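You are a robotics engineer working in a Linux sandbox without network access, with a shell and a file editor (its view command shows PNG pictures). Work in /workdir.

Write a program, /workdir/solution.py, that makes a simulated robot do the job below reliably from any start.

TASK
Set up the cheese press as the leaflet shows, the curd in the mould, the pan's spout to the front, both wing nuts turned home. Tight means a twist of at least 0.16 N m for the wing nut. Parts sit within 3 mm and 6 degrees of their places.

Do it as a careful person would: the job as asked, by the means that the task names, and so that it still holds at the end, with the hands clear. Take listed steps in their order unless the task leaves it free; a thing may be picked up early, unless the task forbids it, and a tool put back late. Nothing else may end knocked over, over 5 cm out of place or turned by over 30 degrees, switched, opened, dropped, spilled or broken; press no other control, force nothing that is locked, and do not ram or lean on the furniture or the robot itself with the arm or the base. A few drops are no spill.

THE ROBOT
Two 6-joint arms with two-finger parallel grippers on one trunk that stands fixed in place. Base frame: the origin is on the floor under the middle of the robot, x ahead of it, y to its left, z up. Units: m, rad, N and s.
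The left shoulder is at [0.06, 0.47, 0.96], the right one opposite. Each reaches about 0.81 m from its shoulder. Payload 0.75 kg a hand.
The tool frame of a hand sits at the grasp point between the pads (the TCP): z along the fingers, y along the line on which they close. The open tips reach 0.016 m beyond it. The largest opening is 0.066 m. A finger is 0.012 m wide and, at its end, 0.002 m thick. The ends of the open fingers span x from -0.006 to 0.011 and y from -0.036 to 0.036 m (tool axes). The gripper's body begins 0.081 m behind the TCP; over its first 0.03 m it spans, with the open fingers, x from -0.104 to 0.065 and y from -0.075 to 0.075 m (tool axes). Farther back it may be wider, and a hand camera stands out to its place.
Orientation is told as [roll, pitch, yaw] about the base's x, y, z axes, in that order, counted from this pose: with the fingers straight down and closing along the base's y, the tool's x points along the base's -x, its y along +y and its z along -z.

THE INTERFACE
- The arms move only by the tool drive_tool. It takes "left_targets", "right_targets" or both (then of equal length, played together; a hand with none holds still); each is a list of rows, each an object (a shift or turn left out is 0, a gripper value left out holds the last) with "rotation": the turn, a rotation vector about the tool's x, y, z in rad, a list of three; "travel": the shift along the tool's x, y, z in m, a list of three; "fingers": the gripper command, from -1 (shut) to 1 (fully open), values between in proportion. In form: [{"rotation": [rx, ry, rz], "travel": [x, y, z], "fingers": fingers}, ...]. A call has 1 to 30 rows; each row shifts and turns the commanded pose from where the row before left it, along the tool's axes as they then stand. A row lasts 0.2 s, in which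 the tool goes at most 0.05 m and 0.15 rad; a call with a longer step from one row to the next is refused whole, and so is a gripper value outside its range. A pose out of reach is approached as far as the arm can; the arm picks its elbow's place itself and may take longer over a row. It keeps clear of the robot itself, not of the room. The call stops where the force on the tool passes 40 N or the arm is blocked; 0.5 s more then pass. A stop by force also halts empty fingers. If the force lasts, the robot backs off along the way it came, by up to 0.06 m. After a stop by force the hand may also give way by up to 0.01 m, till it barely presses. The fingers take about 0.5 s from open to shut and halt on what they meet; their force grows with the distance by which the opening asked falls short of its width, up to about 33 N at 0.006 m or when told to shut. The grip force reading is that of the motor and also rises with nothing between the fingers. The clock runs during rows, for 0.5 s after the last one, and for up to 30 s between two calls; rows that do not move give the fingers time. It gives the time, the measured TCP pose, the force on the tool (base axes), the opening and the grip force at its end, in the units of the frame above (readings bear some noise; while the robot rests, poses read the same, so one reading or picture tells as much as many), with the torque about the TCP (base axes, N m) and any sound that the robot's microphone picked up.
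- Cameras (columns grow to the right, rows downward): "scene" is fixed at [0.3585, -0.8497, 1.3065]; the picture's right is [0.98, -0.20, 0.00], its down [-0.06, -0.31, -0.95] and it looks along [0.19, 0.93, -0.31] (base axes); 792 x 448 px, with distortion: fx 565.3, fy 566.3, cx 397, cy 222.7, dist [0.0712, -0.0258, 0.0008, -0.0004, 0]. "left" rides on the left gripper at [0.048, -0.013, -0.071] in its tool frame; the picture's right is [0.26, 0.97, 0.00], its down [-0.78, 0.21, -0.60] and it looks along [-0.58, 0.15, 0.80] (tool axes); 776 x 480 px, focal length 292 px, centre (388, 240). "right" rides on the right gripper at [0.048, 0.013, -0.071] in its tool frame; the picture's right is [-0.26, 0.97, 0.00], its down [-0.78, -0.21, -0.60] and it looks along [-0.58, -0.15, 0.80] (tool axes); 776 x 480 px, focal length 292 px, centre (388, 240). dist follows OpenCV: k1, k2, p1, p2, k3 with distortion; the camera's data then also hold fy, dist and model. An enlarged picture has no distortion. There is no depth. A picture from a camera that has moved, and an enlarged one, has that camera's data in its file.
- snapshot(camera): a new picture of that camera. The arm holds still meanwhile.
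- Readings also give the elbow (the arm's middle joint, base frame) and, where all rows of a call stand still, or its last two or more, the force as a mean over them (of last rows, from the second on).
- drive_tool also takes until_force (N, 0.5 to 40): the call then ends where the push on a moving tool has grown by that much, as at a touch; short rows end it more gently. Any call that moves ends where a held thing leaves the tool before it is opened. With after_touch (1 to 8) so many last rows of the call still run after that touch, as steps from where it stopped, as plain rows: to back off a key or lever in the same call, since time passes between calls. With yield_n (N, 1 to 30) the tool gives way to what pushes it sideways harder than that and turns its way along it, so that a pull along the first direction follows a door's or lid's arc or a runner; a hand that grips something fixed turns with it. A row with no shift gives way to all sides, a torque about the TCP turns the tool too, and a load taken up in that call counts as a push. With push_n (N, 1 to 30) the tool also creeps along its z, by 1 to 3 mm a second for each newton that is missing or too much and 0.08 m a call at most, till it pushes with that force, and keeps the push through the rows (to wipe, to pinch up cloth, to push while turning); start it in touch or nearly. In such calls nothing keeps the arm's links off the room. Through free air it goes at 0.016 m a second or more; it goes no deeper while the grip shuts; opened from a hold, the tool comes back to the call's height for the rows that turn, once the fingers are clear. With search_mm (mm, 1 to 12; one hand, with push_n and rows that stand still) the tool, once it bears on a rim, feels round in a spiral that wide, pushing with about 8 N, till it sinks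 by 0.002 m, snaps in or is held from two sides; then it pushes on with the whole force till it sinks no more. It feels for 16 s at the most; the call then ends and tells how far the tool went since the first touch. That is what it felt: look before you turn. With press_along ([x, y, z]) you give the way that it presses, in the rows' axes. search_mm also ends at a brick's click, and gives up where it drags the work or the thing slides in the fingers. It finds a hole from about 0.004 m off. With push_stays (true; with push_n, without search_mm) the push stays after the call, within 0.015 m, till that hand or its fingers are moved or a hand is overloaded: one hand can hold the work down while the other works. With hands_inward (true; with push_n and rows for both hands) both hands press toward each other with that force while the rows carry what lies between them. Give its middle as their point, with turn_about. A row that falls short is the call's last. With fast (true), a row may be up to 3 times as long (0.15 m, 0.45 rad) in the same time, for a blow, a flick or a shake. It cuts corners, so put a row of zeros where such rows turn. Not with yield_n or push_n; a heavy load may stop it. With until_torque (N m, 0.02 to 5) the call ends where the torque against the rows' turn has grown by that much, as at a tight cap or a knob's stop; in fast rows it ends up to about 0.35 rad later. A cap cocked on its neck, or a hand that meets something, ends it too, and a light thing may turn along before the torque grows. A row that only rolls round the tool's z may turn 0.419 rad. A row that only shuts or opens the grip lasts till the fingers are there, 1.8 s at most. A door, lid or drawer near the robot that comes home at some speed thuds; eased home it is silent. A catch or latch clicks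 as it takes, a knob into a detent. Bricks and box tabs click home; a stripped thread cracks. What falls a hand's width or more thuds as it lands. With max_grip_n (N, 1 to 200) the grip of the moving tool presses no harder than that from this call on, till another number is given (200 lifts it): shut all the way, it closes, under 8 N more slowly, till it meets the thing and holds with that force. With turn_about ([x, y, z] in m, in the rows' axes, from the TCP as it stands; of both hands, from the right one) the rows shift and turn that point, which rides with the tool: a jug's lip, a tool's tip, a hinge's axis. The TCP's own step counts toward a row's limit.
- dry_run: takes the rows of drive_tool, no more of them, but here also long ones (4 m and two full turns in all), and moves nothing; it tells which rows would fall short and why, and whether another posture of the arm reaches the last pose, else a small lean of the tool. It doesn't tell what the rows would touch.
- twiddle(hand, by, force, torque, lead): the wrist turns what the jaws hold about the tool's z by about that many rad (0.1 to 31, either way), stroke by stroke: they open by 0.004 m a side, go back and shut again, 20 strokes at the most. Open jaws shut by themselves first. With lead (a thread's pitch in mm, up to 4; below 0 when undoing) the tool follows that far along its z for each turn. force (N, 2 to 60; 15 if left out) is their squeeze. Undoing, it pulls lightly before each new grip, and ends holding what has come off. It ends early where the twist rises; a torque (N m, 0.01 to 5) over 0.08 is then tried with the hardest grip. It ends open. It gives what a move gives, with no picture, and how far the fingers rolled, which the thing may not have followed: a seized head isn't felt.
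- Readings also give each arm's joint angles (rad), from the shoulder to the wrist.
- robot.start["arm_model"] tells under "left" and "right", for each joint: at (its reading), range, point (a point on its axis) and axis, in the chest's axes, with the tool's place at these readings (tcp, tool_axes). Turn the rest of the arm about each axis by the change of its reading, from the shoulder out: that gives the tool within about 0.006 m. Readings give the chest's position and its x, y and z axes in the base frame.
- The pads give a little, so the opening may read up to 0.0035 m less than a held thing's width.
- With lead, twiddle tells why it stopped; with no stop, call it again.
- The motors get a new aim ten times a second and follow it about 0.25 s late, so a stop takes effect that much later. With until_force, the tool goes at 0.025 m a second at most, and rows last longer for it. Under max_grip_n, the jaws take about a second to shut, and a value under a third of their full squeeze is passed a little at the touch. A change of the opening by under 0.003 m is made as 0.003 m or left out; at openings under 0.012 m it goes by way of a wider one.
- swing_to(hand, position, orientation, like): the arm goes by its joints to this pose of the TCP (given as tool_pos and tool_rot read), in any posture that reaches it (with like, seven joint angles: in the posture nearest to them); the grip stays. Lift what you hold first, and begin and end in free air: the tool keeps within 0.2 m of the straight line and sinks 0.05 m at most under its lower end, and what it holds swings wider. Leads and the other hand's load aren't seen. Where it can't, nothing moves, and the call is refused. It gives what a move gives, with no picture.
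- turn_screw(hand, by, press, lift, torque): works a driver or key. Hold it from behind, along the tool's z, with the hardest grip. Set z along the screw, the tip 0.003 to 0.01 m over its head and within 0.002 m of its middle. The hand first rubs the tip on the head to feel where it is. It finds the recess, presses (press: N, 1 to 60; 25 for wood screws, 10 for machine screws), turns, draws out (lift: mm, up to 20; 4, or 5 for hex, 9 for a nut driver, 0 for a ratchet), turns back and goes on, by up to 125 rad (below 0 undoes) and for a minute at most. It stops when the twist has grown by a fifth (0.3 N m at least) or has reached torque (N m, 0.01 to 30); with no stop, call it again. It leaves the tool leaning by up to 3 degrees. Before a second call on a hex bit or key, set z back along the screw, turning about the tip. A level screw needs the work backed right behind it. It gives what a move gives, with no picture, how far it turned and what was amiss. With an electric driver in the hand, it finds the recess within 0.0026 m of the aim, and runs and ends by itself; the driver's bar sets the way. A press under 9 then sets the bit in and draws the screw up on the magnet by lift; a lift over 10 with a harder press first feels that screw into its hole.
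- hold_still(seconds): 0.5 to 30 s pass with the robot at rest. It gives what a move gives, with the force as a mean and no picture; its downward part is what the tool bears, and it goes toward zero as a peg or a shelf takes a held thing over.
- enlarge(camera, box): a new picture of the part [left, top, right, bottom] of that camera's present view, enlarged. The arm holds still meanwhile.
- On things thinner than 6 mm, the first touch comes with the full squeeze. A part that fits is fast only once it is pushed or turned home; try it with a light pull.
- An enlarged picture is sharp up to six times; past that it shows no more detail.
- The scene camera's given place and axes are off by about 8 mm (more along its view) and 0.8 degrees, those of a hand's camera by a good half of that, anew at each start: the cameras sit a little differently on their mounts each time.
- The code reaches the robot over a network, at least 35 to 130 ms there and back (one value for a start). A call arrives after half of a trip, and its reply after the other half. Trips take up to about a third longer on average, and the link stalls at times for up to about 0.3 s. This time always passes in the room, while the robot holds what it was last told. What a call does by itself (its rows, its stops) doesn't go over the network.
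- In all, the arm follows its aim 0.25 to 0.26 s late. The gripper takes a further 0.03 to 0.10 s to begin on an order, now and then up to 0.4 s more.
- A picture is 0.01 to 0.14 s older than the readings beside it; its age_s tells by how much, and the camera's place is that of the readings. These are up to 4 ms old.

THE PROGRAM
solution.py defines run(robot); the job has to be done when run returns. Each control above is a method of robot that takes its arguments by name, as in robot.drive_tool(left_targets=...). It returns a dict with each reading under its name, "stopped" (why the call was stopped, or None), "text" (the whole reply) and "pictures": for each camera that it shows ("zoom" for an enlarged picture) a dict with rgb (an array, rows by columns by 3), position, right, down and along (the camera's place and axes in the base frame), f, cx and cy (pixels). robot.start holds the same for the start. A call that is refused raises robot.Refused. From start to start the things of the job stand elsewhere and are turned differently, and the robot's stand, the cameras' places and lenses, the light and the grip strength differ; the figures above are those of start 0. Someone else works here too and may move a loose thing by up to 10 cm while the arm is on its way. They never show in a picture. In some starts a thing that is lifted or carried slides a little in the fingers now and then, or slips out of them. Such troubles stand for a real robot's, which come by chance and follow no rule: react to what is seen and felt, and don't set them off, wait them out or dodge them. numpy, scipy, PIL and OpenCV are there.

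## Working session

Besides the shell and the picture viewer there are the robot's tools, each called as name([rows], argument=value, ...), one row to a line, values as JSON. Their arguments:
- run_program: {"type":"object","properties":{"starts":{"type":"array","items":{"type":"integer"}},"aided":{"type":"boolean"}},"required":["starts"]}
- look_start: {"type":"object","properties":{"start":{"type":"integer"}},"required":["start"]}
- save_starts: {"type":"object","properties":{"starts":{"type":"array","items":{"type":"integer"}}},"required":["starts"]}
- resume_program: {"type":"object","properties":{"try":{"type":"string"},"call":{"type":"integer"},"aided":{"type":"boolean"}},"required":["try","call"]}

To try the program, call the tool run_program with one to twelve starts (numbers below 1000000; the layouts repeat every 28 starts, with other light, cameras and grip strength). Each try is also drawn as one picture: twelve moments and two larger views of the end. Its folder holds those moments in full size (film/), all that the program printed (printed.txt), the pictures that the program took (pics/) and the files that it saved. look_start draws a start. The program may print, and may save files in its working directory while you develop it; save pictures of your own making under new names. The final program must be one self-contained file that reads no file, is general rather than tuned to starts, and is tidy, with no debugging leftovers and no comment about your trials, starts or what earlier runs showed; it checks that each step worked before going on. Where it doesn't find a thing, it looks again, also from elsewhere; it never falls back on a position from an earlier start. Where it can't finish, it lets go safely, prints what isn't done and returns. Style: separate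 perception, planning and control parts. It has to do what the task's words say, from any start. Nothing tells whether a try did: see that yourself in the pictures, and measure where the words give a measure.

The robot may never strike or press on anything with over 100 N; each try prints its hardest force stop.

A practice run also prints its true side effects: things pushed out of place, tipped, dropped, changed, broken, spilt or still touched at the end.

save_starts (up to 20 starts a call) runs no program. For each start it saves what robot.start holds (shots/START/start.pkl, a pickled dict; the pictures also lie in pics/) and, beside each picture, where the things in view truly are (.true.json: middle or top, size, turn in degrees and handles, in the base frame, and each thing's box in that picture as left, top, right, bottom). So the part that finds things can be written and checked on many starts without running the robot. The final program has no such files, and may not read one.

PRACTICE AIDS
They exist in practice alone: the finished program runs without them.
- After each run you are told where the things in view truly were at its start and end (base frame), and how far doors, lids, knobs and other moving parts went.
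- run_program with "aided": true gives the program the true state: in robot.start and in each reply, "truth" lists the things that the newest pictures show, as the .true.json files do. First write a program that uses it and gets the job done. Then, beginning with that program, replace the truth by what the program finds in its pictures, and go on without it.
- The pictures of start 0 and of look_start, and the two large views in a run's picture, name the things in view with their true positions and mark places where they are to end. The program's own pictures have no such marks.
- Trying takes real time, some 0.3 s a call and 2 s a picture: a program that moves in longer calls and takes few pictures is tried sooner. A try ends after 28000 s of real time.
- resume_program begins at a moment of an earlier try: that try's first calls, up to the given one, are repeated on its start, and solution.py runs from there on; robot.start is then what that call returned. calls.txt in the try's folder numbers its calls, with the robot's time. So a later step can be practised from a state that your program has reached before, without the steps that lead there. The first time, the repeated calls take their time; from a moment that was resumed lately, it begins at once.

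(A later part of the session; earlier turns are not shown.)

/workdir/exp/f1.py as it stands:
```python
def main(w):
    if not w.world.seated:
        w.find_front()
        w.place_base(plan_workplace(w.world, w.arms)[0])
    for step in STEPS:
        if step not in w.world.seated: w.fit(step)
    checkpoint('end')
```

```bash
cd /workdir && cat src/m_control.py src/n_skills.py src/z_job.py
```

```text
# ======================================================================================
# CONTROL
# ======================================================================================

class Stopped(Trouble):
    """The robot ended a move early."""


class Arm:
    """One arm with its calibration. Postures are true joint angles: readings plus offsets."""

    FRICTION = np.array([2.5, 2.0, 8.5, 1.2, 2.2, 4.0]) * 1e-3
    FRICTION_BY_LOAD = np.array([0, 0.65, 0, 0.45, 0.8, 0])
    FINGERS_DOWN = turn(Y, math.pi)

    def __init__(self, robot, side):
        self.robot, self.side = robot, side
        self.mirror = np.array([-1, 1, 1, -1, 1, -1] if side == "left" else [1] * 6)
        self.shoulder = np.array(robot.start["chest position"]) + [0.06, -0.47 * self.mirror[0], 0]
        self.offsets, self.mount = np.zeros(6), CAMERA_MOUNT[side]
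        self.aim, self.trim, self.load = None, np.zeros(6), None
        self.note(robot.start)

    def note(self, reply):
        tool = shift(reply[f"{self.side}_tool_pos"]) @ self.FINGERS_DOWN
        tool[:3, :3] = Rotation.from_euler("xyz", reply[f"{self.side}_tool_rot"]).as_matrix() @ tool[:3, :3]
        coarse = np.delete(reply[f"{self.side}_joint angles"], 2) * self.mirror
        fine = joint_angles(self.shoulder, tool)
        self.reading = fine if np.all(abs(fine - coarse) < 0.01) else coarse
        self.opening = reply[f"{self.side}_width"]
        self.force = np.array(reply[f"{self.side}_force"])
        self.moment = np.array(reply[f"{self.side}_moment"])

    @property
    def q(self):
        return self.reading + self.offsets

    @property
    def tool(self):
        return tool_pose(self.shoulder, self.q)

    def posture(self, tool):
        return joint_angles(self.shoulder, tool)

    def sag(self, q):
        """How far gravity pulls each joint from its aim."""
        upper, fore, wrist, tool = link_poses(self.shoulder, q)
        hand, arm = tool[..., :3, 2], fore[..., :3, 2]
        levers = [0 * hand, 2.5 * hand + 8.3 * arm + 15.3 * upper[..., :3, :3] @ unit(UPPER_ARM),
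                  1.1 * hand + 8.7 * arm, 9.8 * hand, 3.8 * hand, -1.7 * tool[..., :3, 0]]
        axes = [0 * hand, upper[..., :3, 1], upper[..., :3, 1], arm, wrist[..., :3, 1], hand]
        return 1e-3 * np.stack([(np.cross(lever, -Z) * axis).sum(-1) for lever, axis in zip(levers, axes)], -1)

    def swing(self, q):
        """An absolute move through free air, after which the motors' aim is known."""
        aim = q - self.offsets - self.sag(q)
        tool = tool_pose(self.shoulder, aim)
        turned = Rotation.from_matrix((tool @ self.FINGERS_DOWN)[:3, :3]).as_euler("xyz")
        self.note(self.robot.swing_to(hand=self.side, position=place_of(tool).tolist(), orientation=turned.tolist(),
                                      like=np.insert(aim * self.mirror, 2, 0).tolist()))
        self.aim = aim

    def paced(self, path, speed):
        """Postures along a path, one for each row, easing in and out."""
        tools = tool_pose(self.shoulder, path)
        steps = difference(tools[:-1], tools[1:])
        rows = np.maximum(norm(steps[:, :3], axis=1) / (0.2 * speed), norm(steps[:, 3:], axis=1) / min(0.28, 1.4 * speed))
        rows = np.r_[0, np.cumsum(np.maximum(rows, abs(np.diff(path, axis=0)).max(1) / 0.3) + 1e-9)]
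        count = math.ceil(rows[-1]) + (2 if rows[-1] > 1 else 0)
        pace = np.minimum(np.minimum(np.arange(1, count + 1) / 2, np.arange(count, 0, -1) / 3), 1)
        marks = np.cumsum(pace) / pace.sum() * rows[-1]
        return np.stack([np.interp(marks, rows, column) for column in path.T], 1)

    def aims(self, postures):
        """The aims that take the arm through postures: each joint is led by its sag and its friction."""
        last, way, ways = self.q, np.zeros(6), []
        for q in postures:
            moving = abs(q - last) > 7e-4
            way, last = np.where(moving, np.sign(q - last), way), np.where(moving, q, last)
            ways.append(way)
        sag = self.sag(postures)
        return postures - self.offsets - sag + self.trim + np.array(ways) * (self.FRICTION + self.FRICTION_BY_LOAD * abs(sag))

    def send(self, aims, fingers=None, **options):
        """Plays joint aims as rows; raises Stopped where the robot ends them early."""
        for first in range(0, len(aims), 30):
            chunk = np.concatenate([[self.aim], aims[first:first + 30]])
            tools = tool_pose(self.shoulder, chunk)
            steps = difference(tools[:-1], tools[1:])
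            rows = [{"travel": step[:3].tolist(), "rotation": step[3:].tolist()} for step in steps]
            if fingers is not None:
                rows[0]["fingers"] = float(np.clip(2 * fingers / FULL_OPENING - 1, -1, 1))
            if norm(steps[:, :3], axis=1).max() > 0.049 or norm(steps[:, 3:], axis=1).max() > 0.149:
                options["fast"] = True
            reply = self.robot.drive_tool(**{f"{self.side}_targets": rows}, **options)
            self.note(reply)
            self.aim = chunk[-1]
            if reply["stopped"] or "out of reach" in reply["text"]:
                self.swing(self.q)
                raise Stopped(f"the {self.side} arm was stopped: {reply['stopped'] or 'out of reach'}")

    def follow(self, legs, speed, rest=0, **options):
        """Goes along chains of postures, slowing down between them, and rests for some rows."""
        if np.isnan(np.concatenate(legs)).any():
            raise Trouble(f"the {self.side} arm does not reach there")
        starts = [self.q] + [leg[-1] for leg in legs]
        aims = self.aims(np.concatenate([self.paced(np.r_[[start], leg], speed) for start, leg in zip(starts, legs)]))
        self.send(np.concatenate([aims, aims[-1:].repeat(rest, 0)]), **options)

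    def go(self, postures, speed=0.26):
        """Goes from posture to posture by even turns of the joints."""
        self.trim = np.zeros(6)
        self.follow([np.linspace(a, b, 12)[1:] for a, b in itertools.pairwise([self.q, *postures])], speed, rest=1)

    def glide(self, tool, speed=0.08):
        """Moves the tool along a straight line."""
        step = difference(self.tool, tool)
        shares = np.linspace(0, 1, 2 + int(norm(step[:3]) / 0.01 + norm(step[3:]) / 0.05))[1:]
        path = self.posture(self.tool @ nudge(shares[:, None] * step))
        if not abs(np.diff(np.r_[[self.q], path], axis=0)).max() < 0.6:
            raise Trouble(f"the {self.side} arm does not reach there")
        self.follow([path], speed, rest=1)

    def settle(self, tool, tolerance=0.7 * MM):
        """Glides to a pose in free air and makes up for what the arm falls short."""
        for _ in range(3):
            self.glide(tool)
            self.trim += 0.6 * (self.posture(tool) - self.q).clip(-0.01, 0.01)
            if norm(place_of(self.tool) - place_of(tool)) < tolerance:
                break

    def open(self, opening):
        self.load = None
        self.send(self.aim[None], opening)

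    def shut(self, force=200):
        self.send(self.aim[None], 0, max_grip_n=force)

    def snapshot(self):
        return Shot(self.robot.snapshot(camera=self.side)["pictures"][self.side], self)

    def close_up(self, points, margin=1.15):
        """An enlarged picture round the given points."""
        frame = View({"rgb": np.zeros((*PICTURE_SIZE[::-1], 3)), "f": FOCAL_LENGTH, "cx": PICTURE_SIZE[0] / 2,
                      "cy": PICTURE_SIZE[1] / 2}, self.tool @ self.mount)
        pixels = frame.project(points)[0].clip(0, PICTURE_SIZE)
        size = PICTURE_SIZE * np.clip((np.ptp(pixels, axis=0) / PICTURE_SIZE).max() * margin + 0.04, 1 / 6, 1)
        corner = ((pixels.min(0) + pixels.max(0) - size) / 2).clip(0, PICTURE_SIZE - size)
        window = np.r_[corner, corner + size].round().astype(int).tolist()
        return Shot(self.robot.enlarge(camera=self.side, box=window)["pictures"]["zoom"], self)


# ---- Skills -----------------------------------------------------------------------------

class Lost(Trouble):
    """A thing is not where it was thought to be."""

    def __init__(self, thing):
        super().__init__(f"the {thing.kind.name} was lost from sight")
        self.thing = thing


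class Worker:
    """Both arms and what they know."""

    PARK = np.array([-0.2, -0.8, 1.85, 0, 1.8, 0])
    LOOKOUTS = np.array([[0.29, 0.34, 0.75, 0.74, 1.63, 1.43], [0.7, -0.11, 1.35, 0.41, 1.23, 2.07],
                         [-0.31, 0.15, 1.0, 0.23, 1.41, 2.77], [-0.34, -0.53, 1.69, 0.67, 1.55, 1.22],
                         [0.75, -0.15, 1.2, 0, 1.95, 0], [1.14, -0.03, 1.29, -0.7, 1.4, -2.69],
                         [0.77, 0.13, 1.08, -0.45, 1.31, -2.56], [0.22, 0.3, 0.82, -0.93, 1.91, -2.85]])

    def __init__(self, robot):
        self.arms = [Arm(robot, "right"), Arm(robot, "left")]
        self.world = None

    # Getting about

    def room(self, *without):
        return Room(self.world, self.arms, [*without, *[arm.load.thing for arm in self.arms if arm.load]])

    def go(self, arm, goal):
        if abs(arm.q - goal).max() > 0.03:
            arm.go(plan_path(self.room(), arm, goal, travel_probe(arm.opening, arm.load)))

    def travel(self, arm, goal, opening=None):
        """Clears the other arm away and goes to a posture, with the fingers as narrow as may be."""
        for other in self.arms:
            if other is not arm:
                self.go(other, self.PARK * other.mirror)
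        if opening and opening < arm.opening - 3 * MM:
            arm.open(opening)
        self.go(arm, goal)
        if opening and opening > arm.opening + 3 * MM:
            arm.open(opening)

    def look_at(self, points, direction, distance):
        arm, posture = plan_view(self.room(), self.arms, points, unit(direction), distance)
        self.travel(arm, posture, FULL_OPENING)
        return arm.close_up(points)

    # Finding things

    def look_round(self):
        """Pictures of the whole workplace from high above it."""
        shots = []
        for arm in self.arms:
            for posture in self.LOOKOUTS * arm.mirror:
                if self.world:
                    self.travel(arm, posture, FULL_OPENING)
                else:
                    arm.go([posture])
                shots.append(arm.snapshot())
            arm.go([self.PARK * arm.mirror])
        return shots

    def look_over(self, point):
        """Pictures of the surroundings of a point from three sides."""
        ring = [*point[:2], self.world.height + 0.04] + 0.1 * turn(Z, circle(8))[:, :3, 0]
        return [self.look_at(ring, np.array(direction), 0.24) for direction in ([-0.6, 0, 1], [0, -0.5, 1], [0, 0.5, 1])]

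    def find(self, kind, survey, near=None):
        """Adds one more thing of a kind to the world; a doubtful find gets a close look."""
        for thing, support in search(self.world, survey, kind, near):
            if support < SURE and self.world.backdrop is not None:
                shots = [self.look_at(thing.corners, np.array([-0.4, side, 1]), 0.14) for side in (-0.4, 0.4)]
                thing.pose, support = fit_pose(shots, *thing.body, doubt(5, 2, 5, 10), narrowing(8), others=self.world.bodies())
            if support > SEEN + 0.05:
                self.world.things.append(thing)
                return thing
        return None

    def get_to_know(self):
        """Calibrates the arms and finds all things."""
        for arm in self.arms:
            arm.swing(np.r_[arm.q[0], arm.q[1] - 0.3, arm.q[2:4], 1.9, arm.q[5]])
        shots = self.look_round()
        for arm in self.arms:
            calibrate_camera(arm, [shot for shot in shots if shot.arm is arm])
        for shot in shots:
            shot.calibrate()
        height, _ = calibrate_joints(self.arms, shots)
        self.world, survey = World(height), Survey(shots, height)
        for kind in (BOARD, BOARD, BASE):
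            if not self.find(kind, survey):
                raise Trouble(f"no {kind.name} to be seen")
        self.world.chart_fixtures(survey)
        self.world.chart_counter(survey)
        for kind in (GRID, FOLLOWER, PAN, CURD, BAR, MOULD, NUT, NUT, PUSHER, WASHER, WASHER, SPRING, SPRING):
            if not self.find(kind, survey) and not self.find(kind, Survey(self.look_round(), height)):
                raise Trouble(f"no {kind.name} to be seen")
        self.world.chart_counter(survey)

    def find_again(self, thing):
        """Looks for a thing near its last place, then everywhere."""
        world, near = self.world, thing.centre
        for look in (lambda: self.look_over(near), self.look_round):
            shots = look()
            index = world.things.index(thing)
            del world.things[index]
            found = self.find(thing.kind, Survey(shots, world.height), near if len(shots) < 4 else None)
            world.things.insert(index, thing)
            if found:
                world.things.remove(found)
                if thing.kind is BASE:
                    world.move_press(shift(place_of(found.pose)) @ turn(Z, heading(thing.pose) + wrap(
                        heading(found.pose) - heading(thing.pose), math.pi)))
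                else:
                    thing.pose = found.pose
                return
        raise Trouble(f"the {thing.kind.name} is nowhere to be seen")

    def find_front(self):
        """Turns the base's frame so that its lettered side is toward -y."""
        base, scores = self.world.base, {}
        for side in sorted((-1, 1), key=lambda side: side * base.pose[0, 1]):
            face = carry(base.pose, [(x, side * 0.081, 0.014) for x in np.linspace(-0.1, 0.1, 9)])
            shot = self.look_at(np.r_[face, face + 0.03 * Z], side * base.pose[:3, 1] + 0.8 * Z, 0.2)
            if not measure_press(self.world, [shot], doubt(4, 1, 0, 2), 8):
                raise Lost(base)
            scores[side] = lettering(shot, base, side)
            if not 1.6 < scores[side] < 2.5:
                break
        side = max(scores, key=scores.get)
        if (side > 0) == (scores[side] > 1.6):
            base.pose = base.pose @ turn(Z, math.pi)

    # Taking and putting down

    def take(self, thing, visit):
        """Grips and lifts a thing; false if it lies so differently that the plan has to be made anew."""
        arm, grip, planned = visit.arm, visit.grip, thing.corners
        self.travel(arm, arm.posture(thing.pose @ grip.tool @ shift(-APPROACH * Z)), grip.opening)
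        shots = [arm.close_up(thing.corners, 1.6)]
        if not measure_thing(self.world, shots, thing, doubt(4, 1.5, 4, 8), 10):
            raise Lost(thing)
        if norm(thing.corners - planned, axis=1).max() > 0.012:
            return False
        arm.glide(thing.pose @ grip.tool @ shift(-0.018 * Z))
        shots.append(arm.close_up(thing.corners))
        if not measure_thing(self.world, shots[1:], thing, doubt(1, 0.7, 2, 3), 3):
            raise Lost(thing)
        arm.settle(thing.pose @ grip.tool, 1.2 * MM)
        arm.shut(5 if thing.kind is CURD else 200)
        if not -0.005 < arm.opening - grip.width < 0.006 or arm.opening < 0.7 * MM:
            arm.open(grip.opening)
            arm.glide(arm.tool @ shift(-APPROACH * Z))
            raise Lost(thing)
        held = invert(arm.tool) @ thing.pose
        arm.load = Load(thing, shift(-carry(held, place_of(grip.tool))[1] * Y) @ held, grip.width)
        arm.glide(shift(visit.spot.rise * Z) @ arm.tool)
        self.check_load(arm)
        return True

    def check_load(self, arm, also=()):
        """Measures how the held thing sits in the fingers, in a picture that also shows some other points."""
        load = arm.load
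        shot = arm.close_up(np.array([*carry(arm.tool @ load.pose, load.thing.kind.shape.corners), *also]))
        if not measure_load(shot, load):
            raise Lost(load.thing)
        return shot

    def let_go(self, arm, opening):
        thing = arm.load.thing
        thing.pose = arm.tool @ arm.load.pose
        arm.open(opening)
        arm.glide(arm.tool @ shift(-APPROACH * Z))

    def put_down(self, visit):
        arm, thing = visit.arm, visit.arm.load.thing
        pose = visit.spot.pose @ visit.grip.tool @ arm.load.pose
        self.travel(arm, arm.posture(shift(visit.spot.rise * Z) @ pose @ invert(arm.load.pose)))
        self.check_load(arm)
        arm.settle(shift(6 * MM * Z) @ pose @ invert(arm.load.pose), 1.5 * MM)
        arm.glide(shift(-0.5 * MM * Z) @ pose @ invert(arm.load.pose), 0.03)
        self.let_go(arm, visit.grip.opening)
        thing.pose = pose
        if not measure_thing(self.world, [arm.close_up(thing.corners, 1.6)], thing, doubt(3, 1, 4, 6), 8):
            raise Lost(thing)

    def bring(self, thing, goals):
        """Takes a thing, by way of other places if need be; returns the visit that puts it at a goal."""
        for _ in range(8):
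            first = plan_transfer(self.world, self.arms, thing, goals)[0]
            if self.take(thing, first):
                visit = plan_transfer(self.world, self.arms, thing, goals, first.arm)[0]
                if visit.spot.final:
                    return visit
                self.put_down(visit)
        raise Trouble(f"the {thing.kind.name} could not be taken")

    # Moving the base

    def drag(self, visit, travel, end):
        arm, world = visit.arm, self.world
        rod = invert(world.base.pose) @ visit.spot.pose @ visit.grip.tool
        self.travel(arm, arm.posture(world.base.pose @ rod @ shift(-APPROACH * Z)), visit.grip.opening + FINGER_PLAY)
        if not measure_press(world, [arm.snapshot()], doubt(4, 1, 0, 2), 8):
            raise Lost(world.base)
        arm.settle(world.base.pose @ rod, 1.5 * MM)
        arm.shut()
        arm.glide(shift(travel) @ world.base.pose @ rod, 0.04)
        arm.open(visit.grip.opening + FINGER_PLAY)
        world.move_press(end)
        arm.glide(arm.tool @ shift(-APPROACH * Z))
        if not measure_press(world, [arm.snapshot()], doubt(5, 1, 0, 8), 20):
            raise Lost(world.base)

    def place_base(self, goal):
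        """Clears the way and slides the base to where the arms can work on it."""
        world = self.world
        if misplacement(world.base.pose, goal) < 0.012:
            return
        way = swept_by_base(world.base.pose, goal)
        for thing in world.things:
            if thing.kind not in (BASE, BOARD) and min(Placed(*body).distance(thing.corners).min() for body in way) < 0:
                self.put_down(self.bring(thing, [Spot(spot.pose, cost=spot.cost, final=True)
                                                 for spot in stagings(world, thing, way)]))
        for _ in range(12):
            pull = misplacement(world.base.pose, goal) > 0.01 and plan_drag(world, self.arms, goal)
            if not pull:
                break
            self.drag(*pull)

    # Seating a part

    def sight_seat(self, step, shots):
        """Measures the press from all pictures, then the guide's place across the last view."""
        world, marks = self.world, step.landmarks(self.world)
        if not measure_press(world, shots, doubt(3, 1.5, 0, 1), 8 if len(shots) < 3 else 3):
            raise Lost(world.base)
        if step.guide is not BASE:
            guide = next(part for part in world.press if part.kind is step.guide)
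            measure_thing(world, shots[-1:], guide, doubt(0.7, 0.5, 0, 0), 2)
        elif step.x:
            along = marks[0] - shots[-1].eye
            measure_press(world, shots[-1:], np.array([0, 1, 1, 0, 0, 0]) * MM, 2,
                          shift(marks[0]) @ turn(Z, math.atan2(along[1], along[0])))

    def insert(self, step, visit):
        """Lines the held part up with its guide, lowers it and lets it go."""
        arm, world = visit.arm, self.world
        load, shape = arm.load, step.kind.shape
        spot = invert(step.place(world)) @ visit.spot.pose @ visit.grip.tool @ load.pose
        release = place_of(invert(step.place(world)) @ visit.spot.pose)[2]
        entry = (step.entry - step.height) * MM

        def wanted(height):
            return step.place(world) @ shift((height - release) * Z) @ spot

        def tool_at(height):
            return wanted(height) @ invert(load.pose)

        def off_by(height):
            return carry(arm.tool @ load.pose, shape.corners) - carry(wanted(height), shape.corners)

        shots, standoff = [], tool_at(entry + 0.016)
        for posture in plan_side_view(self.room(), arm, standoff), arm.posture(standoff):
            self.travel(arm, posture)
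            shots.append(self.check_load(arm, step.landmarks(world)))
            self.sight_seat(step, shots)
        for attempt in range(7):
            aside = shift(1.5 * MM * turn(Z, attempt * 2.4)[:3, 0] * (attempt > 1))
            for _ in range(3):
                arm.settle(aside @ tool_at(entry + 4 * MM))
                self.sight_seat(step, [*shots, self.check_load(arm, step.landmarks(world))])
                if norm((off_by(entry) + place_of(-aside))[:, :2], axis=1).mean() < 0.8 * MM:
                    break
            depth = max(entry - 8 * MM, release)
            arm.glide(aside @ tool_at(depth), 0.02)
            self.check_load(arm)
            if off_by(depth)[:, 2].max() < 3 * MM:
                break
            arm.glide(shift(0.012 * Z) @ arm.tool)
        else:
            raise Trouble(f"the {step.kind.name} does not go in")
        arm.glide(tool_at(release - (0.5 * MM if release < MM else 0)), 0.04)
        self.let_go(arm, visit.grip.opening)
        load.thing.pose = wanted(0)
        self.check_seat(step, load.thing, arm.close_up(load.thing.corners, 1.5))

    def check_seat(self, step, thing, shot):
        seat = thing.pose
        if not measure_thing(self.world, [shot], thing, doubt(1.5, 2, 2, 3), 5):
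            raise Lost(thing)
        off = difference(seat, thing.pose)
        if abs(off[:3]).max() > 3 * MM or norm(off[3:5]) > 5 * DEG:
            raise Trouble(f"the {step.kind.name} does not sit right")
        self.world.seated[step] = thing

    def fit(self, step):
        world = self.world
        thing = next(thing for thing in world.all(step.kind) if thing not in world.press)
        self.insert(step, self.bring(thing, step.goals(step.place(world))))


# ======================================================================================
# THE JOB
# ======================================================================================

def set_up_press(worker):
    worker.get_to_know()
    worker.find_front()
    worker.place_base(plan_workplace(worker.world, worker.arms)[0])
    for step in STEPS:
        worker.fit(step)
```

```bash
cd /workdir && cat dev.py t27.py t26.py src/tap.txt sheet.py; cat /tmp/d1.txt /tmp/d2.txt | wc -l
```

```text
import json, glob, pickle, os, sys, time
from PIL import Image
for _f in sorted(glob.glob('/workdir/src/[a-z]_*.py')): exec(compile(open(_f).read(), _f, 'exec'))
np.set_printoptions(precision=2,suppress=True,linewidth=200)
from sheet import sheet
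def picture(f):
    c=json.load(open(f.replace('.png','.json')))
    c={k:(np.array(v) if isinstance(v,list) else v) for k,v in c.items()}
    c['rgb']=np.array(Image.open(f).convert('RGB')); return c
def rawpose(c):
    T=shift(c['position']); u,s,vt=np.linalg.svd(np.stack([c['right'],c['down'],c['along']],1)); T[:3,:3]=u@vt; return T
def draw(view,bodies,scale=1,crop=None,step=None,col=(255,0,255),others=()):
    im=cv2.resize(view.rgb,None,fx=scale,fy=scale,interpolation=cv2.INTER_CUBIC)
    for i,(s,T) in enumerate(bodies):
        P,_=visible_edges(view,s,T,[b for j,b in enumerate(bodies) if j!=i]+list(others),step or s.radius/30)
        for u in (view.project(P)[0]+.5)*scale-.5: cv2.circle(im,(int(u[0]*16),int(u[1]*16)),12,col,-1,cv2.LINE_AA,4)
    if crop is not None:
        x0,y0,x1,y1=(np.array(crop)*scale).astype(int); im=im[max(0,y0):y1,max(0,x0):x1]
    return im
def measure(make,par,views,poses,spread,reaches=(2,1,.6,.4,.4,.4),fixed=(),sig=3.0,tool_fit=True):
    """fit shape parameters (mm) and one pose per view"""
    par=dict(par); names=[k for k in par if k not in fixed]; poses=[p.copy() for p in poses]; p0=dict(par); tot=np.zeros((len(views),6))
    for reach in reaches:
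        rows=[];nv=len(views)
        for i,v in enumerate(views):
            s=(make(i,**par)); T=poses[i]; eye=carry(invert(T),v.eye); step=s.radius/50
            P,D=s.edges(eye,step); Pw=carry(T,P); m=v.shows(Pw,[(s,T)]); piv=shift(carry(T,s.centre))
            tr=trace_edges(v,Pw[m],D[m]@T[:3,:3].T,piv,reach*MM)
            G=np.zeros((m.sum(),len(names)+6*nv)); G[:,len(names)+6*i:len(names)+6*i+6]=tr.gain
            for j,k in enumerate(names):
                for e in (1e-3,-1e-3,1e-4):
                    P2=make(i,**{**par,k:par[k]+e}).edges(eye,step)[0]
                    if P2.shape==P.shape and abs(P2-P).max()<1e-4: G[:,j]=(((P2-P)[m]@T[:3,:3].T)*tr.gain[:,:3]).sum(1)/e; break
                else: print('no jac',k)
            tr.gain=G; rows.append(vars(tr).values())
        tr=EdgeTrace(*joined(rows)); sp=np.r_[[sig]*len(names),np.tile(spread,nv)]; st=np.zeros(len(sp))
        cur=np.r_[[par[k]-p0[k] for k in names],tot.ravel()]
        for tol in (3,2.5,2,1.5,1.2):
            o,t=matched_edges(tr,st,tol); W=tr.gain.T*t*.3
            H=W@tr.gain+np.diag(sp**-2.); st=np.linalg.solve(H,W@o-cur/sp**2)
        for j,k in enumerate(names): par[k]+=st[j]
        for i in range(nv):
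            piv=shift(carry(poses[i],make(i,**par).centre)); d=st[len(names)+6*i:][:6]; tot[i]+=d; poses[i]=piv@nudge(d)@invert(piv)@poses[i]
    sd=np.sqrt(np.diag(np.linalg.inv(H)))
    print(' '.join(f'{k}={par[k]:.2f}({sd[j]:.2f})' for j,k in enumerate(names)),'support %.2f'%t.mean())
    return par,poses
class FakeRobot:
    def __init__(s,start): s.start=pickle.load(open(f'/workdir/shots/{start%28}/start.pkl','rb'))
def truth_of(start): return json.load(open(f'/workdir/shots/{start%28}/pics/000_scene.true.json'))['things']
def load_survey(run,n=16,cal=True):
    start=int(run.split('start')[-1]); rb=FakeRobot(start); arms={s:Arm(rb,s) for s in ('right','left')}
    fs=[f for f in sorted(glob.glob(f'/workdir/runs/{run}/pics/*.png')) if not f.split('/')[-1].startswith('000') and f[:-4].endswith(('left','right'))][:n]
    shots=[Shot(picture(f),arms[f[:-4].split('_')[-1]]) for f in fs]
    cf=f'/workdir/runs/{run}/cal.pkl'; h=None
    if cal:
        if not os.path.exists(cf):
            for a in arms.values(): calibrate_camera(a,[s for s in shots if s.arm is a])
            for s in shots: s.calibrate()
            h=calibrate_joints(list(arms.values()),shots)[0]
            pickle.dump((h,{k:(a.offsets,a.mount) for k,a in arms.items()}),open(cf,'wb'))
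        h,c=pickle.load(open(cf,'rb'))
        for k,a in arms.items(): a.offsets,a.mount=c[k]
        for s in shots: s.calibrate()
    return arms,shots,h
def true_pose(t,height=None):
    """pose with origin at the foot, for upright things"""
    return shift([*t['centre'][:2],t['foot_top_z'][0]])@turn(Z,t['yaw']*DEG)
def measure_shared(make,par,groups,spread,reaches=(2,1,.6,.4,.4,.4),fixed=(),sig=3.0,jit=(3e-4,3e-4,3e-4,1e-3,1e-3,1e-3)):
    """groups: [(views,pose)]; one pose for each group"""
    par=dict(par); names=[k for k in par if k not in fixed]; poses=[g[1].copy() for g in groups]; p0=dict(par); nv=len(groups); tot=np.zeros((nv,6))
    for reach in reaches:
        rows=[]; s=make(**par); step=s.radius/40
        for i,(views,_) in enumerate(groups):
          for v in views:
            T=poses[i]; eye=carry(invert(T),v.eye)
            P,D=s.edges(eye,step); Pw=carry(T,P); m=v.shows(Pw,[(s,T)]); piv=shift(carry(T,s.centre))
            if m.sum()<10: continue
            tr=trace_edges(v,Pw[m],D[m]@T[:3,:3].T,piv,reach*MM)
            G=np.zeros((m.sum(),len(names)+6*nv)); G[:,len(names)+6*i:len(names)+6*i+6]=tr.gain
            for j,k in enumerate(names):
                for e in (1e-3,-1e-3,1e-4):
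                    P2=make(**{**par,k:par[k]+e}).edges(eye,step)[0]
                    if P2.shape==P.shape and abs(P2-P).max()<1e-4: G[:,j]=(((P2-P)[m]@T[:3,:3].T)*tr.gain[:,:3]).sum(1)/e; break
            tr.gain=G; rows.append(vars(tr).values())
        tr=EdgeTrace(*joined(rows)); sp=np.r_[[sig]*len(names),np.tile(spread,nv)]; st=np.zeros(len(sp))
        cur=np.r_[[par[k]-p0[k] for k in names],tot.ravel()]
        for tol in (3,2.5,2,1.5,1.2):
            o,t=matched_edges(tr,st,tol); W=tr.gain.T*t*.3
            H=W@tr.gain+np.diag(sp**-2.); st=np.linalg.solve(H,W@o-cur/sp**2)
        for j,k in enumerate(names): par[k]+=st[j]
        for i in range(nv):
            piv=shift(carry(poses[i],s.centre)); d=st[len(names)+6*i:][:6]; tot[i]+=d; poses[i]=piv@nudge(d)@invert(piv)@poses[i]
    sd=np.sqrt(np.diag(np.linalg.inv(H)))
    print(' '.join(f'{k}={par[k]:.2f}({sd[j]:.2f})' for j,k in enumerate(names)),'support %.2f'%t.mean())
    return par,poses
KIND={'press base':'base','drip pan':'pan','draining grid':'grid','cheese mould':'mould','wrapped curd':'curd','follower disc':'follower','pusher block':'pusher','pressure bar':'bar','press spring':'spring','spring washer':'washer','wing nut':'nut','press parts board':'board','dairy board':'board'}
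def survey_run(s): return ('010' if s<6 else '013' if s<17 else '019')+'_start%d'%s
def all_truth(s):
    T={}
    for c in ('scene','left','right'):
        f=f'/workdir/shots/{s%28}/pics/000_{c}.true.json'
        if os.path.exists(f):
            for t in json.load(open(f))['things']:
                if t['name'] in KIND: T[(t['name'],tuple(t['centre']))]=t
    return list(T.values())
KINDS={k.name:k for k in (BASE,PAN,GRID,MOULD,CURD,FOLLOWER,PUSHER,BAR,SPRING,WASHER,NUT,BOARD)}
SHAPES={n:k.shape for n,k in KINDS.items()}

def load_world(s):
    h,things,fx,bd,fr,sd=pickle.load(open('/workdir/old/w%d.pkl'%s,'rb')); W=World(h); W.things=[Thing(KINDS[n],T) for n,T in things]
    W.fixtures=[(RESTS,fx),(STAKES,fx)]; W.backdrop=bd; W.front=fr; W.side=sd; W.chart=Chart(*WORKPLACE,Survey.CELL); return W
import os; os.environ['OMP_NUM_THREADS']='1'; os.environ['OPENBLAS_NUM_THREADS']='1'
exec(open('dev.py').read()); cv2.setNumThreads(1)
PARK=np.array([-0.2,-0.8,1.85,0,1.8,0])
def desc(v):
    T=v.spot.pose@v.grip.tool
    return '%s l%d%s c%.1f'%(v.arm.side[0],math.copysign(180-slant(T)/DEG,-T[2,0]),'' if v.spot.final or v is V[0] else '@(%d,%d)'%tuple(place_of(v.spot.pose)[:2]*100),v.cost)+(' d%d'%(v.spot.cost*15) if v.spot.final and v.spot.cost else '')
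for s in map(int,sys.argv[1:]):
    W=load_world(s); rb=FakeRobot(s); arms=[Arm(rb,k) for k in ('right','left')]; t0=time.time()
    for a in arms: a.reading=PARK*a.mirror
    base=W.all(BASE)[0]
    goal,c=plan_workplace(W,arms)
    print('==',s,'base',place_of(base.pose)[:2],int(heading(base.pose)/DEG),'->',place_of(goal)[:2],int(heading(goal)/DEG),'cost %.1f'%c,'front %.2f'%W.front,'%.0fs'%(time.time()-t0),flush=True)
    sweep=swept_by_base(base.pose,goal)
    try:
      if misplacement(base.pose,goal)>.01:
        for t in W.things:
            if t.kind not in (BASE,BOARD) and min(Placed(*b).distance(t.corners).min() for b in sweep)<0:
                t0=time.time(); G=stagings(W,t,sweep)
                for g in G: g.final=True
                V=plan_transfer(W,arms,t,G); t.pose=V[-1].spot.pose; print('  clear',t.kind.name,[desc(v) for v in V],'%.0fs'%(time.time()-t0))
        t0=time.time(); o=[]
        for i in range(10):
            if misplacement(base.pose,goal)<.01: break
            r=plan_drag(W,arms,goal)
            if not r: break
            base.pose=r[2]; o.append('%s%d'%(r[0].arm.side[0],norm(r[1])*1e3))
        print('  drags',o,'left %.0f'%(misplacement(base.pose,goal)*1e3),'%.0fs'%(time.time()-t0))
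    except Trouble as e: print('  TROUBLE',e)
    done=[]
    for step in STEPS:
        t0=time.time(); t=[t for t in W.all(step.kind) if t not in done][0]; seat=base.pose@step.seat
        try:
            V=plan_transfer(W,arms,t,step.goals(seat)); t1=time.time(); n=[]
            for i,v in enumerate(V):
                a=v.arm; T=v.spot.pose@v.grip.tool
                if i%2==0:
                    P=plan_path(Room(W,arms),a,a.posture(T@shift(-APPROACH*Z)),travel_probe(v.grip.opening))
                    a.reading=a.posture(shift(v.spot.rise*Z)@T)
                else:
                    P=plan_path(Room(W,arms,[t]),a,a.posture(shift(v.spot.rise*Z)@T),travel_probe(v.grip.width,Load(t,invert(v.grip.tool),v.grip.width)))
                    a.reading=a.posture(T@shift(-APPROACH*Z)); t.pose=v.spot.pose
                n.append(len(P))
            print('  ',step.kind.name,[desc(v) for v in V],n,'%.0f+%.0fs'%(t1-t0,time.time()-t1),flush=True)
        except Trouble as e: print('   TROUBLE',step.kind.name,e,'%.0fs'%(time.time()-t0),flush=True)
        t.pose=seat; done.append(t)
    for t in done[-2:]:
        try:
            a,l,b=plan_strokes(Room(W,arms,[t]),arms,t.pose); print('   strokes',a.side,l/DEG,b/DEG,'%.1f'%stroke_strains(a,t.pose,Room(W,arms,[t])).min())
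        except Trouble as e: print('   TROUBLE',e)
import os; os.environ['OMP_NUM_THREADS']='1'; os.environ['OPENBLAS_NUM_THREADS']='1'
exec(open('dev.py').read()); cv2.setNumThreads(1)
for s in map(int,sys.argv[1:]):
    arms,shots,h=load_survey(survey_run(s)); t0=time.time(); S=Survey(shots,h); TT=all_truth(s); o=[]; W=World(h)
    for k,n in ((BOARD,2),(BASE,1),(GRID,1),(FOLLOWER,1),(PAN,1),(CURD,1),(BAR,1),(MOULD,1),(NUT,2),(PUSHER,1),(WASHER,2),(SPRING,2)):
        tt=[t for t in TT if KIND[t['name']]==k.name]; r=[]
        for f,u in search(W,S,k):
            ok=any(norm(f.centre[:2]-t['centre'][:2])<(.028 if s==9 else .016) and abs(min(slant(f.pose)/DEG,180-slant(f.pose)/DEG)-t['tilt'])<20 for t in tt)
            r.append('%.2f%s'%(u,'' if ok else 'FALSE' if len(tt)==n else '?'))
            if ok or u>SURE: W.things.append(f)
            if len(W.all(k))==n: break
        else: r.append('MISS')
        o.append(k.name[:3]+' '+','.join(r))
        if k is BASE: W.chart_fixtures(S); W.chart_counter(S)
    W.chart_counter(S); pickle.dump((h,[(t.kind.name,t.pose) for t in W.things],W.fixtures[0][1],W.backdrop,W.front,W.side),open('/workdir/old/w%d.pkl'%s,'wb'))
    print(s,'%.3f'%(min(b.corners[:,0].min() for b in W.all(BOARD))-W.front),'%.0fs'%(time.time()-t0),' '.join(o).replace('0.','.'),flush=True)


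# ---- development only ----
import pickle as _pk, time as _tm, traceback as _tb
class Tap:
    def __init__(s, robot):
        s._r = robot; s.start = robot.start; s.Refused = robot.Refused; s.log = []; s.last = robot.start; s.truth = {}; s._see(robot.start)
    def _see(s, r):
        if r.get("truth"): s.truth_now = r["truth"]
    def __getattr__(s, name):
        f = getattr(s._r, name)
        def g(**kw):
            t = _tm.time(); r = f(**kw); s._see(r)
            e = {k: v for k, v in r.items() if k != "pictures"}
            e["pictures"] = {c: {k: v for k, v in p.items() if k != "rgb"} for c, p in r.get("pictures", {}).items()}
            e.update(n=len(s.log) + 1, name=name, kw=kw, real=_tm.time() - t, wall=t); s.log.append(e)
            if "time_s" in r: s.last = r
            return r
        return g
    def save(s): _pk.dump(s.log, open("log.pkl", "wb"))
np.set_printoptions(precision=2, suppress=True, linewidth=200)
import sys
from PIL import Image, ImageDraw
def sheet(files, out, cols=2, scale=1.0):
    ims=[Image.open(f).convert('RGB') if isinstance(f,str) else Image.fromarray(f) for f in files]
    w=int(max(i.size[0] for i in ims)*scale); h=int(max(i.size[1] for i in ims)*scale)
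    W=Image.new('RGB',(cols*w,((len(ims)+cols-1)//cols)*h))
    for i,im in enumerate(ims):
        im=im.resize((int(im.size[0]*scale),int(im.size[1]*scale)),Image.LANCZOS)
        if isinstance(files[i],str): ImageDraw.Draw(im).text((3,3),files[i].split('/')[-1],fill=(255,255,0))
        W.paste(im,((i%cols)*w,(i//cols)*h))
    W.save(out)
if __name__=='__main__':
    sheet(sys.argv[4:], sys.argv[1], int(sys.argv[2]), float(sys.argv[3]))
14
```

View /workdir/start0/pics/000_scene.png

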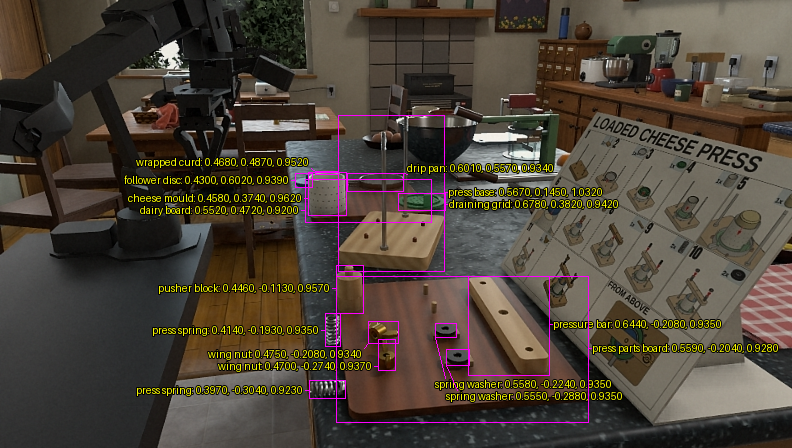

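```bash
cd /workdir && python3 mk.py exp/f1.py 1 2 3 4 5 6 && ls runs | tail -5
```

```text
2181 lines
019_start23
019_start24
019_start25
019_start26
019_start27
```

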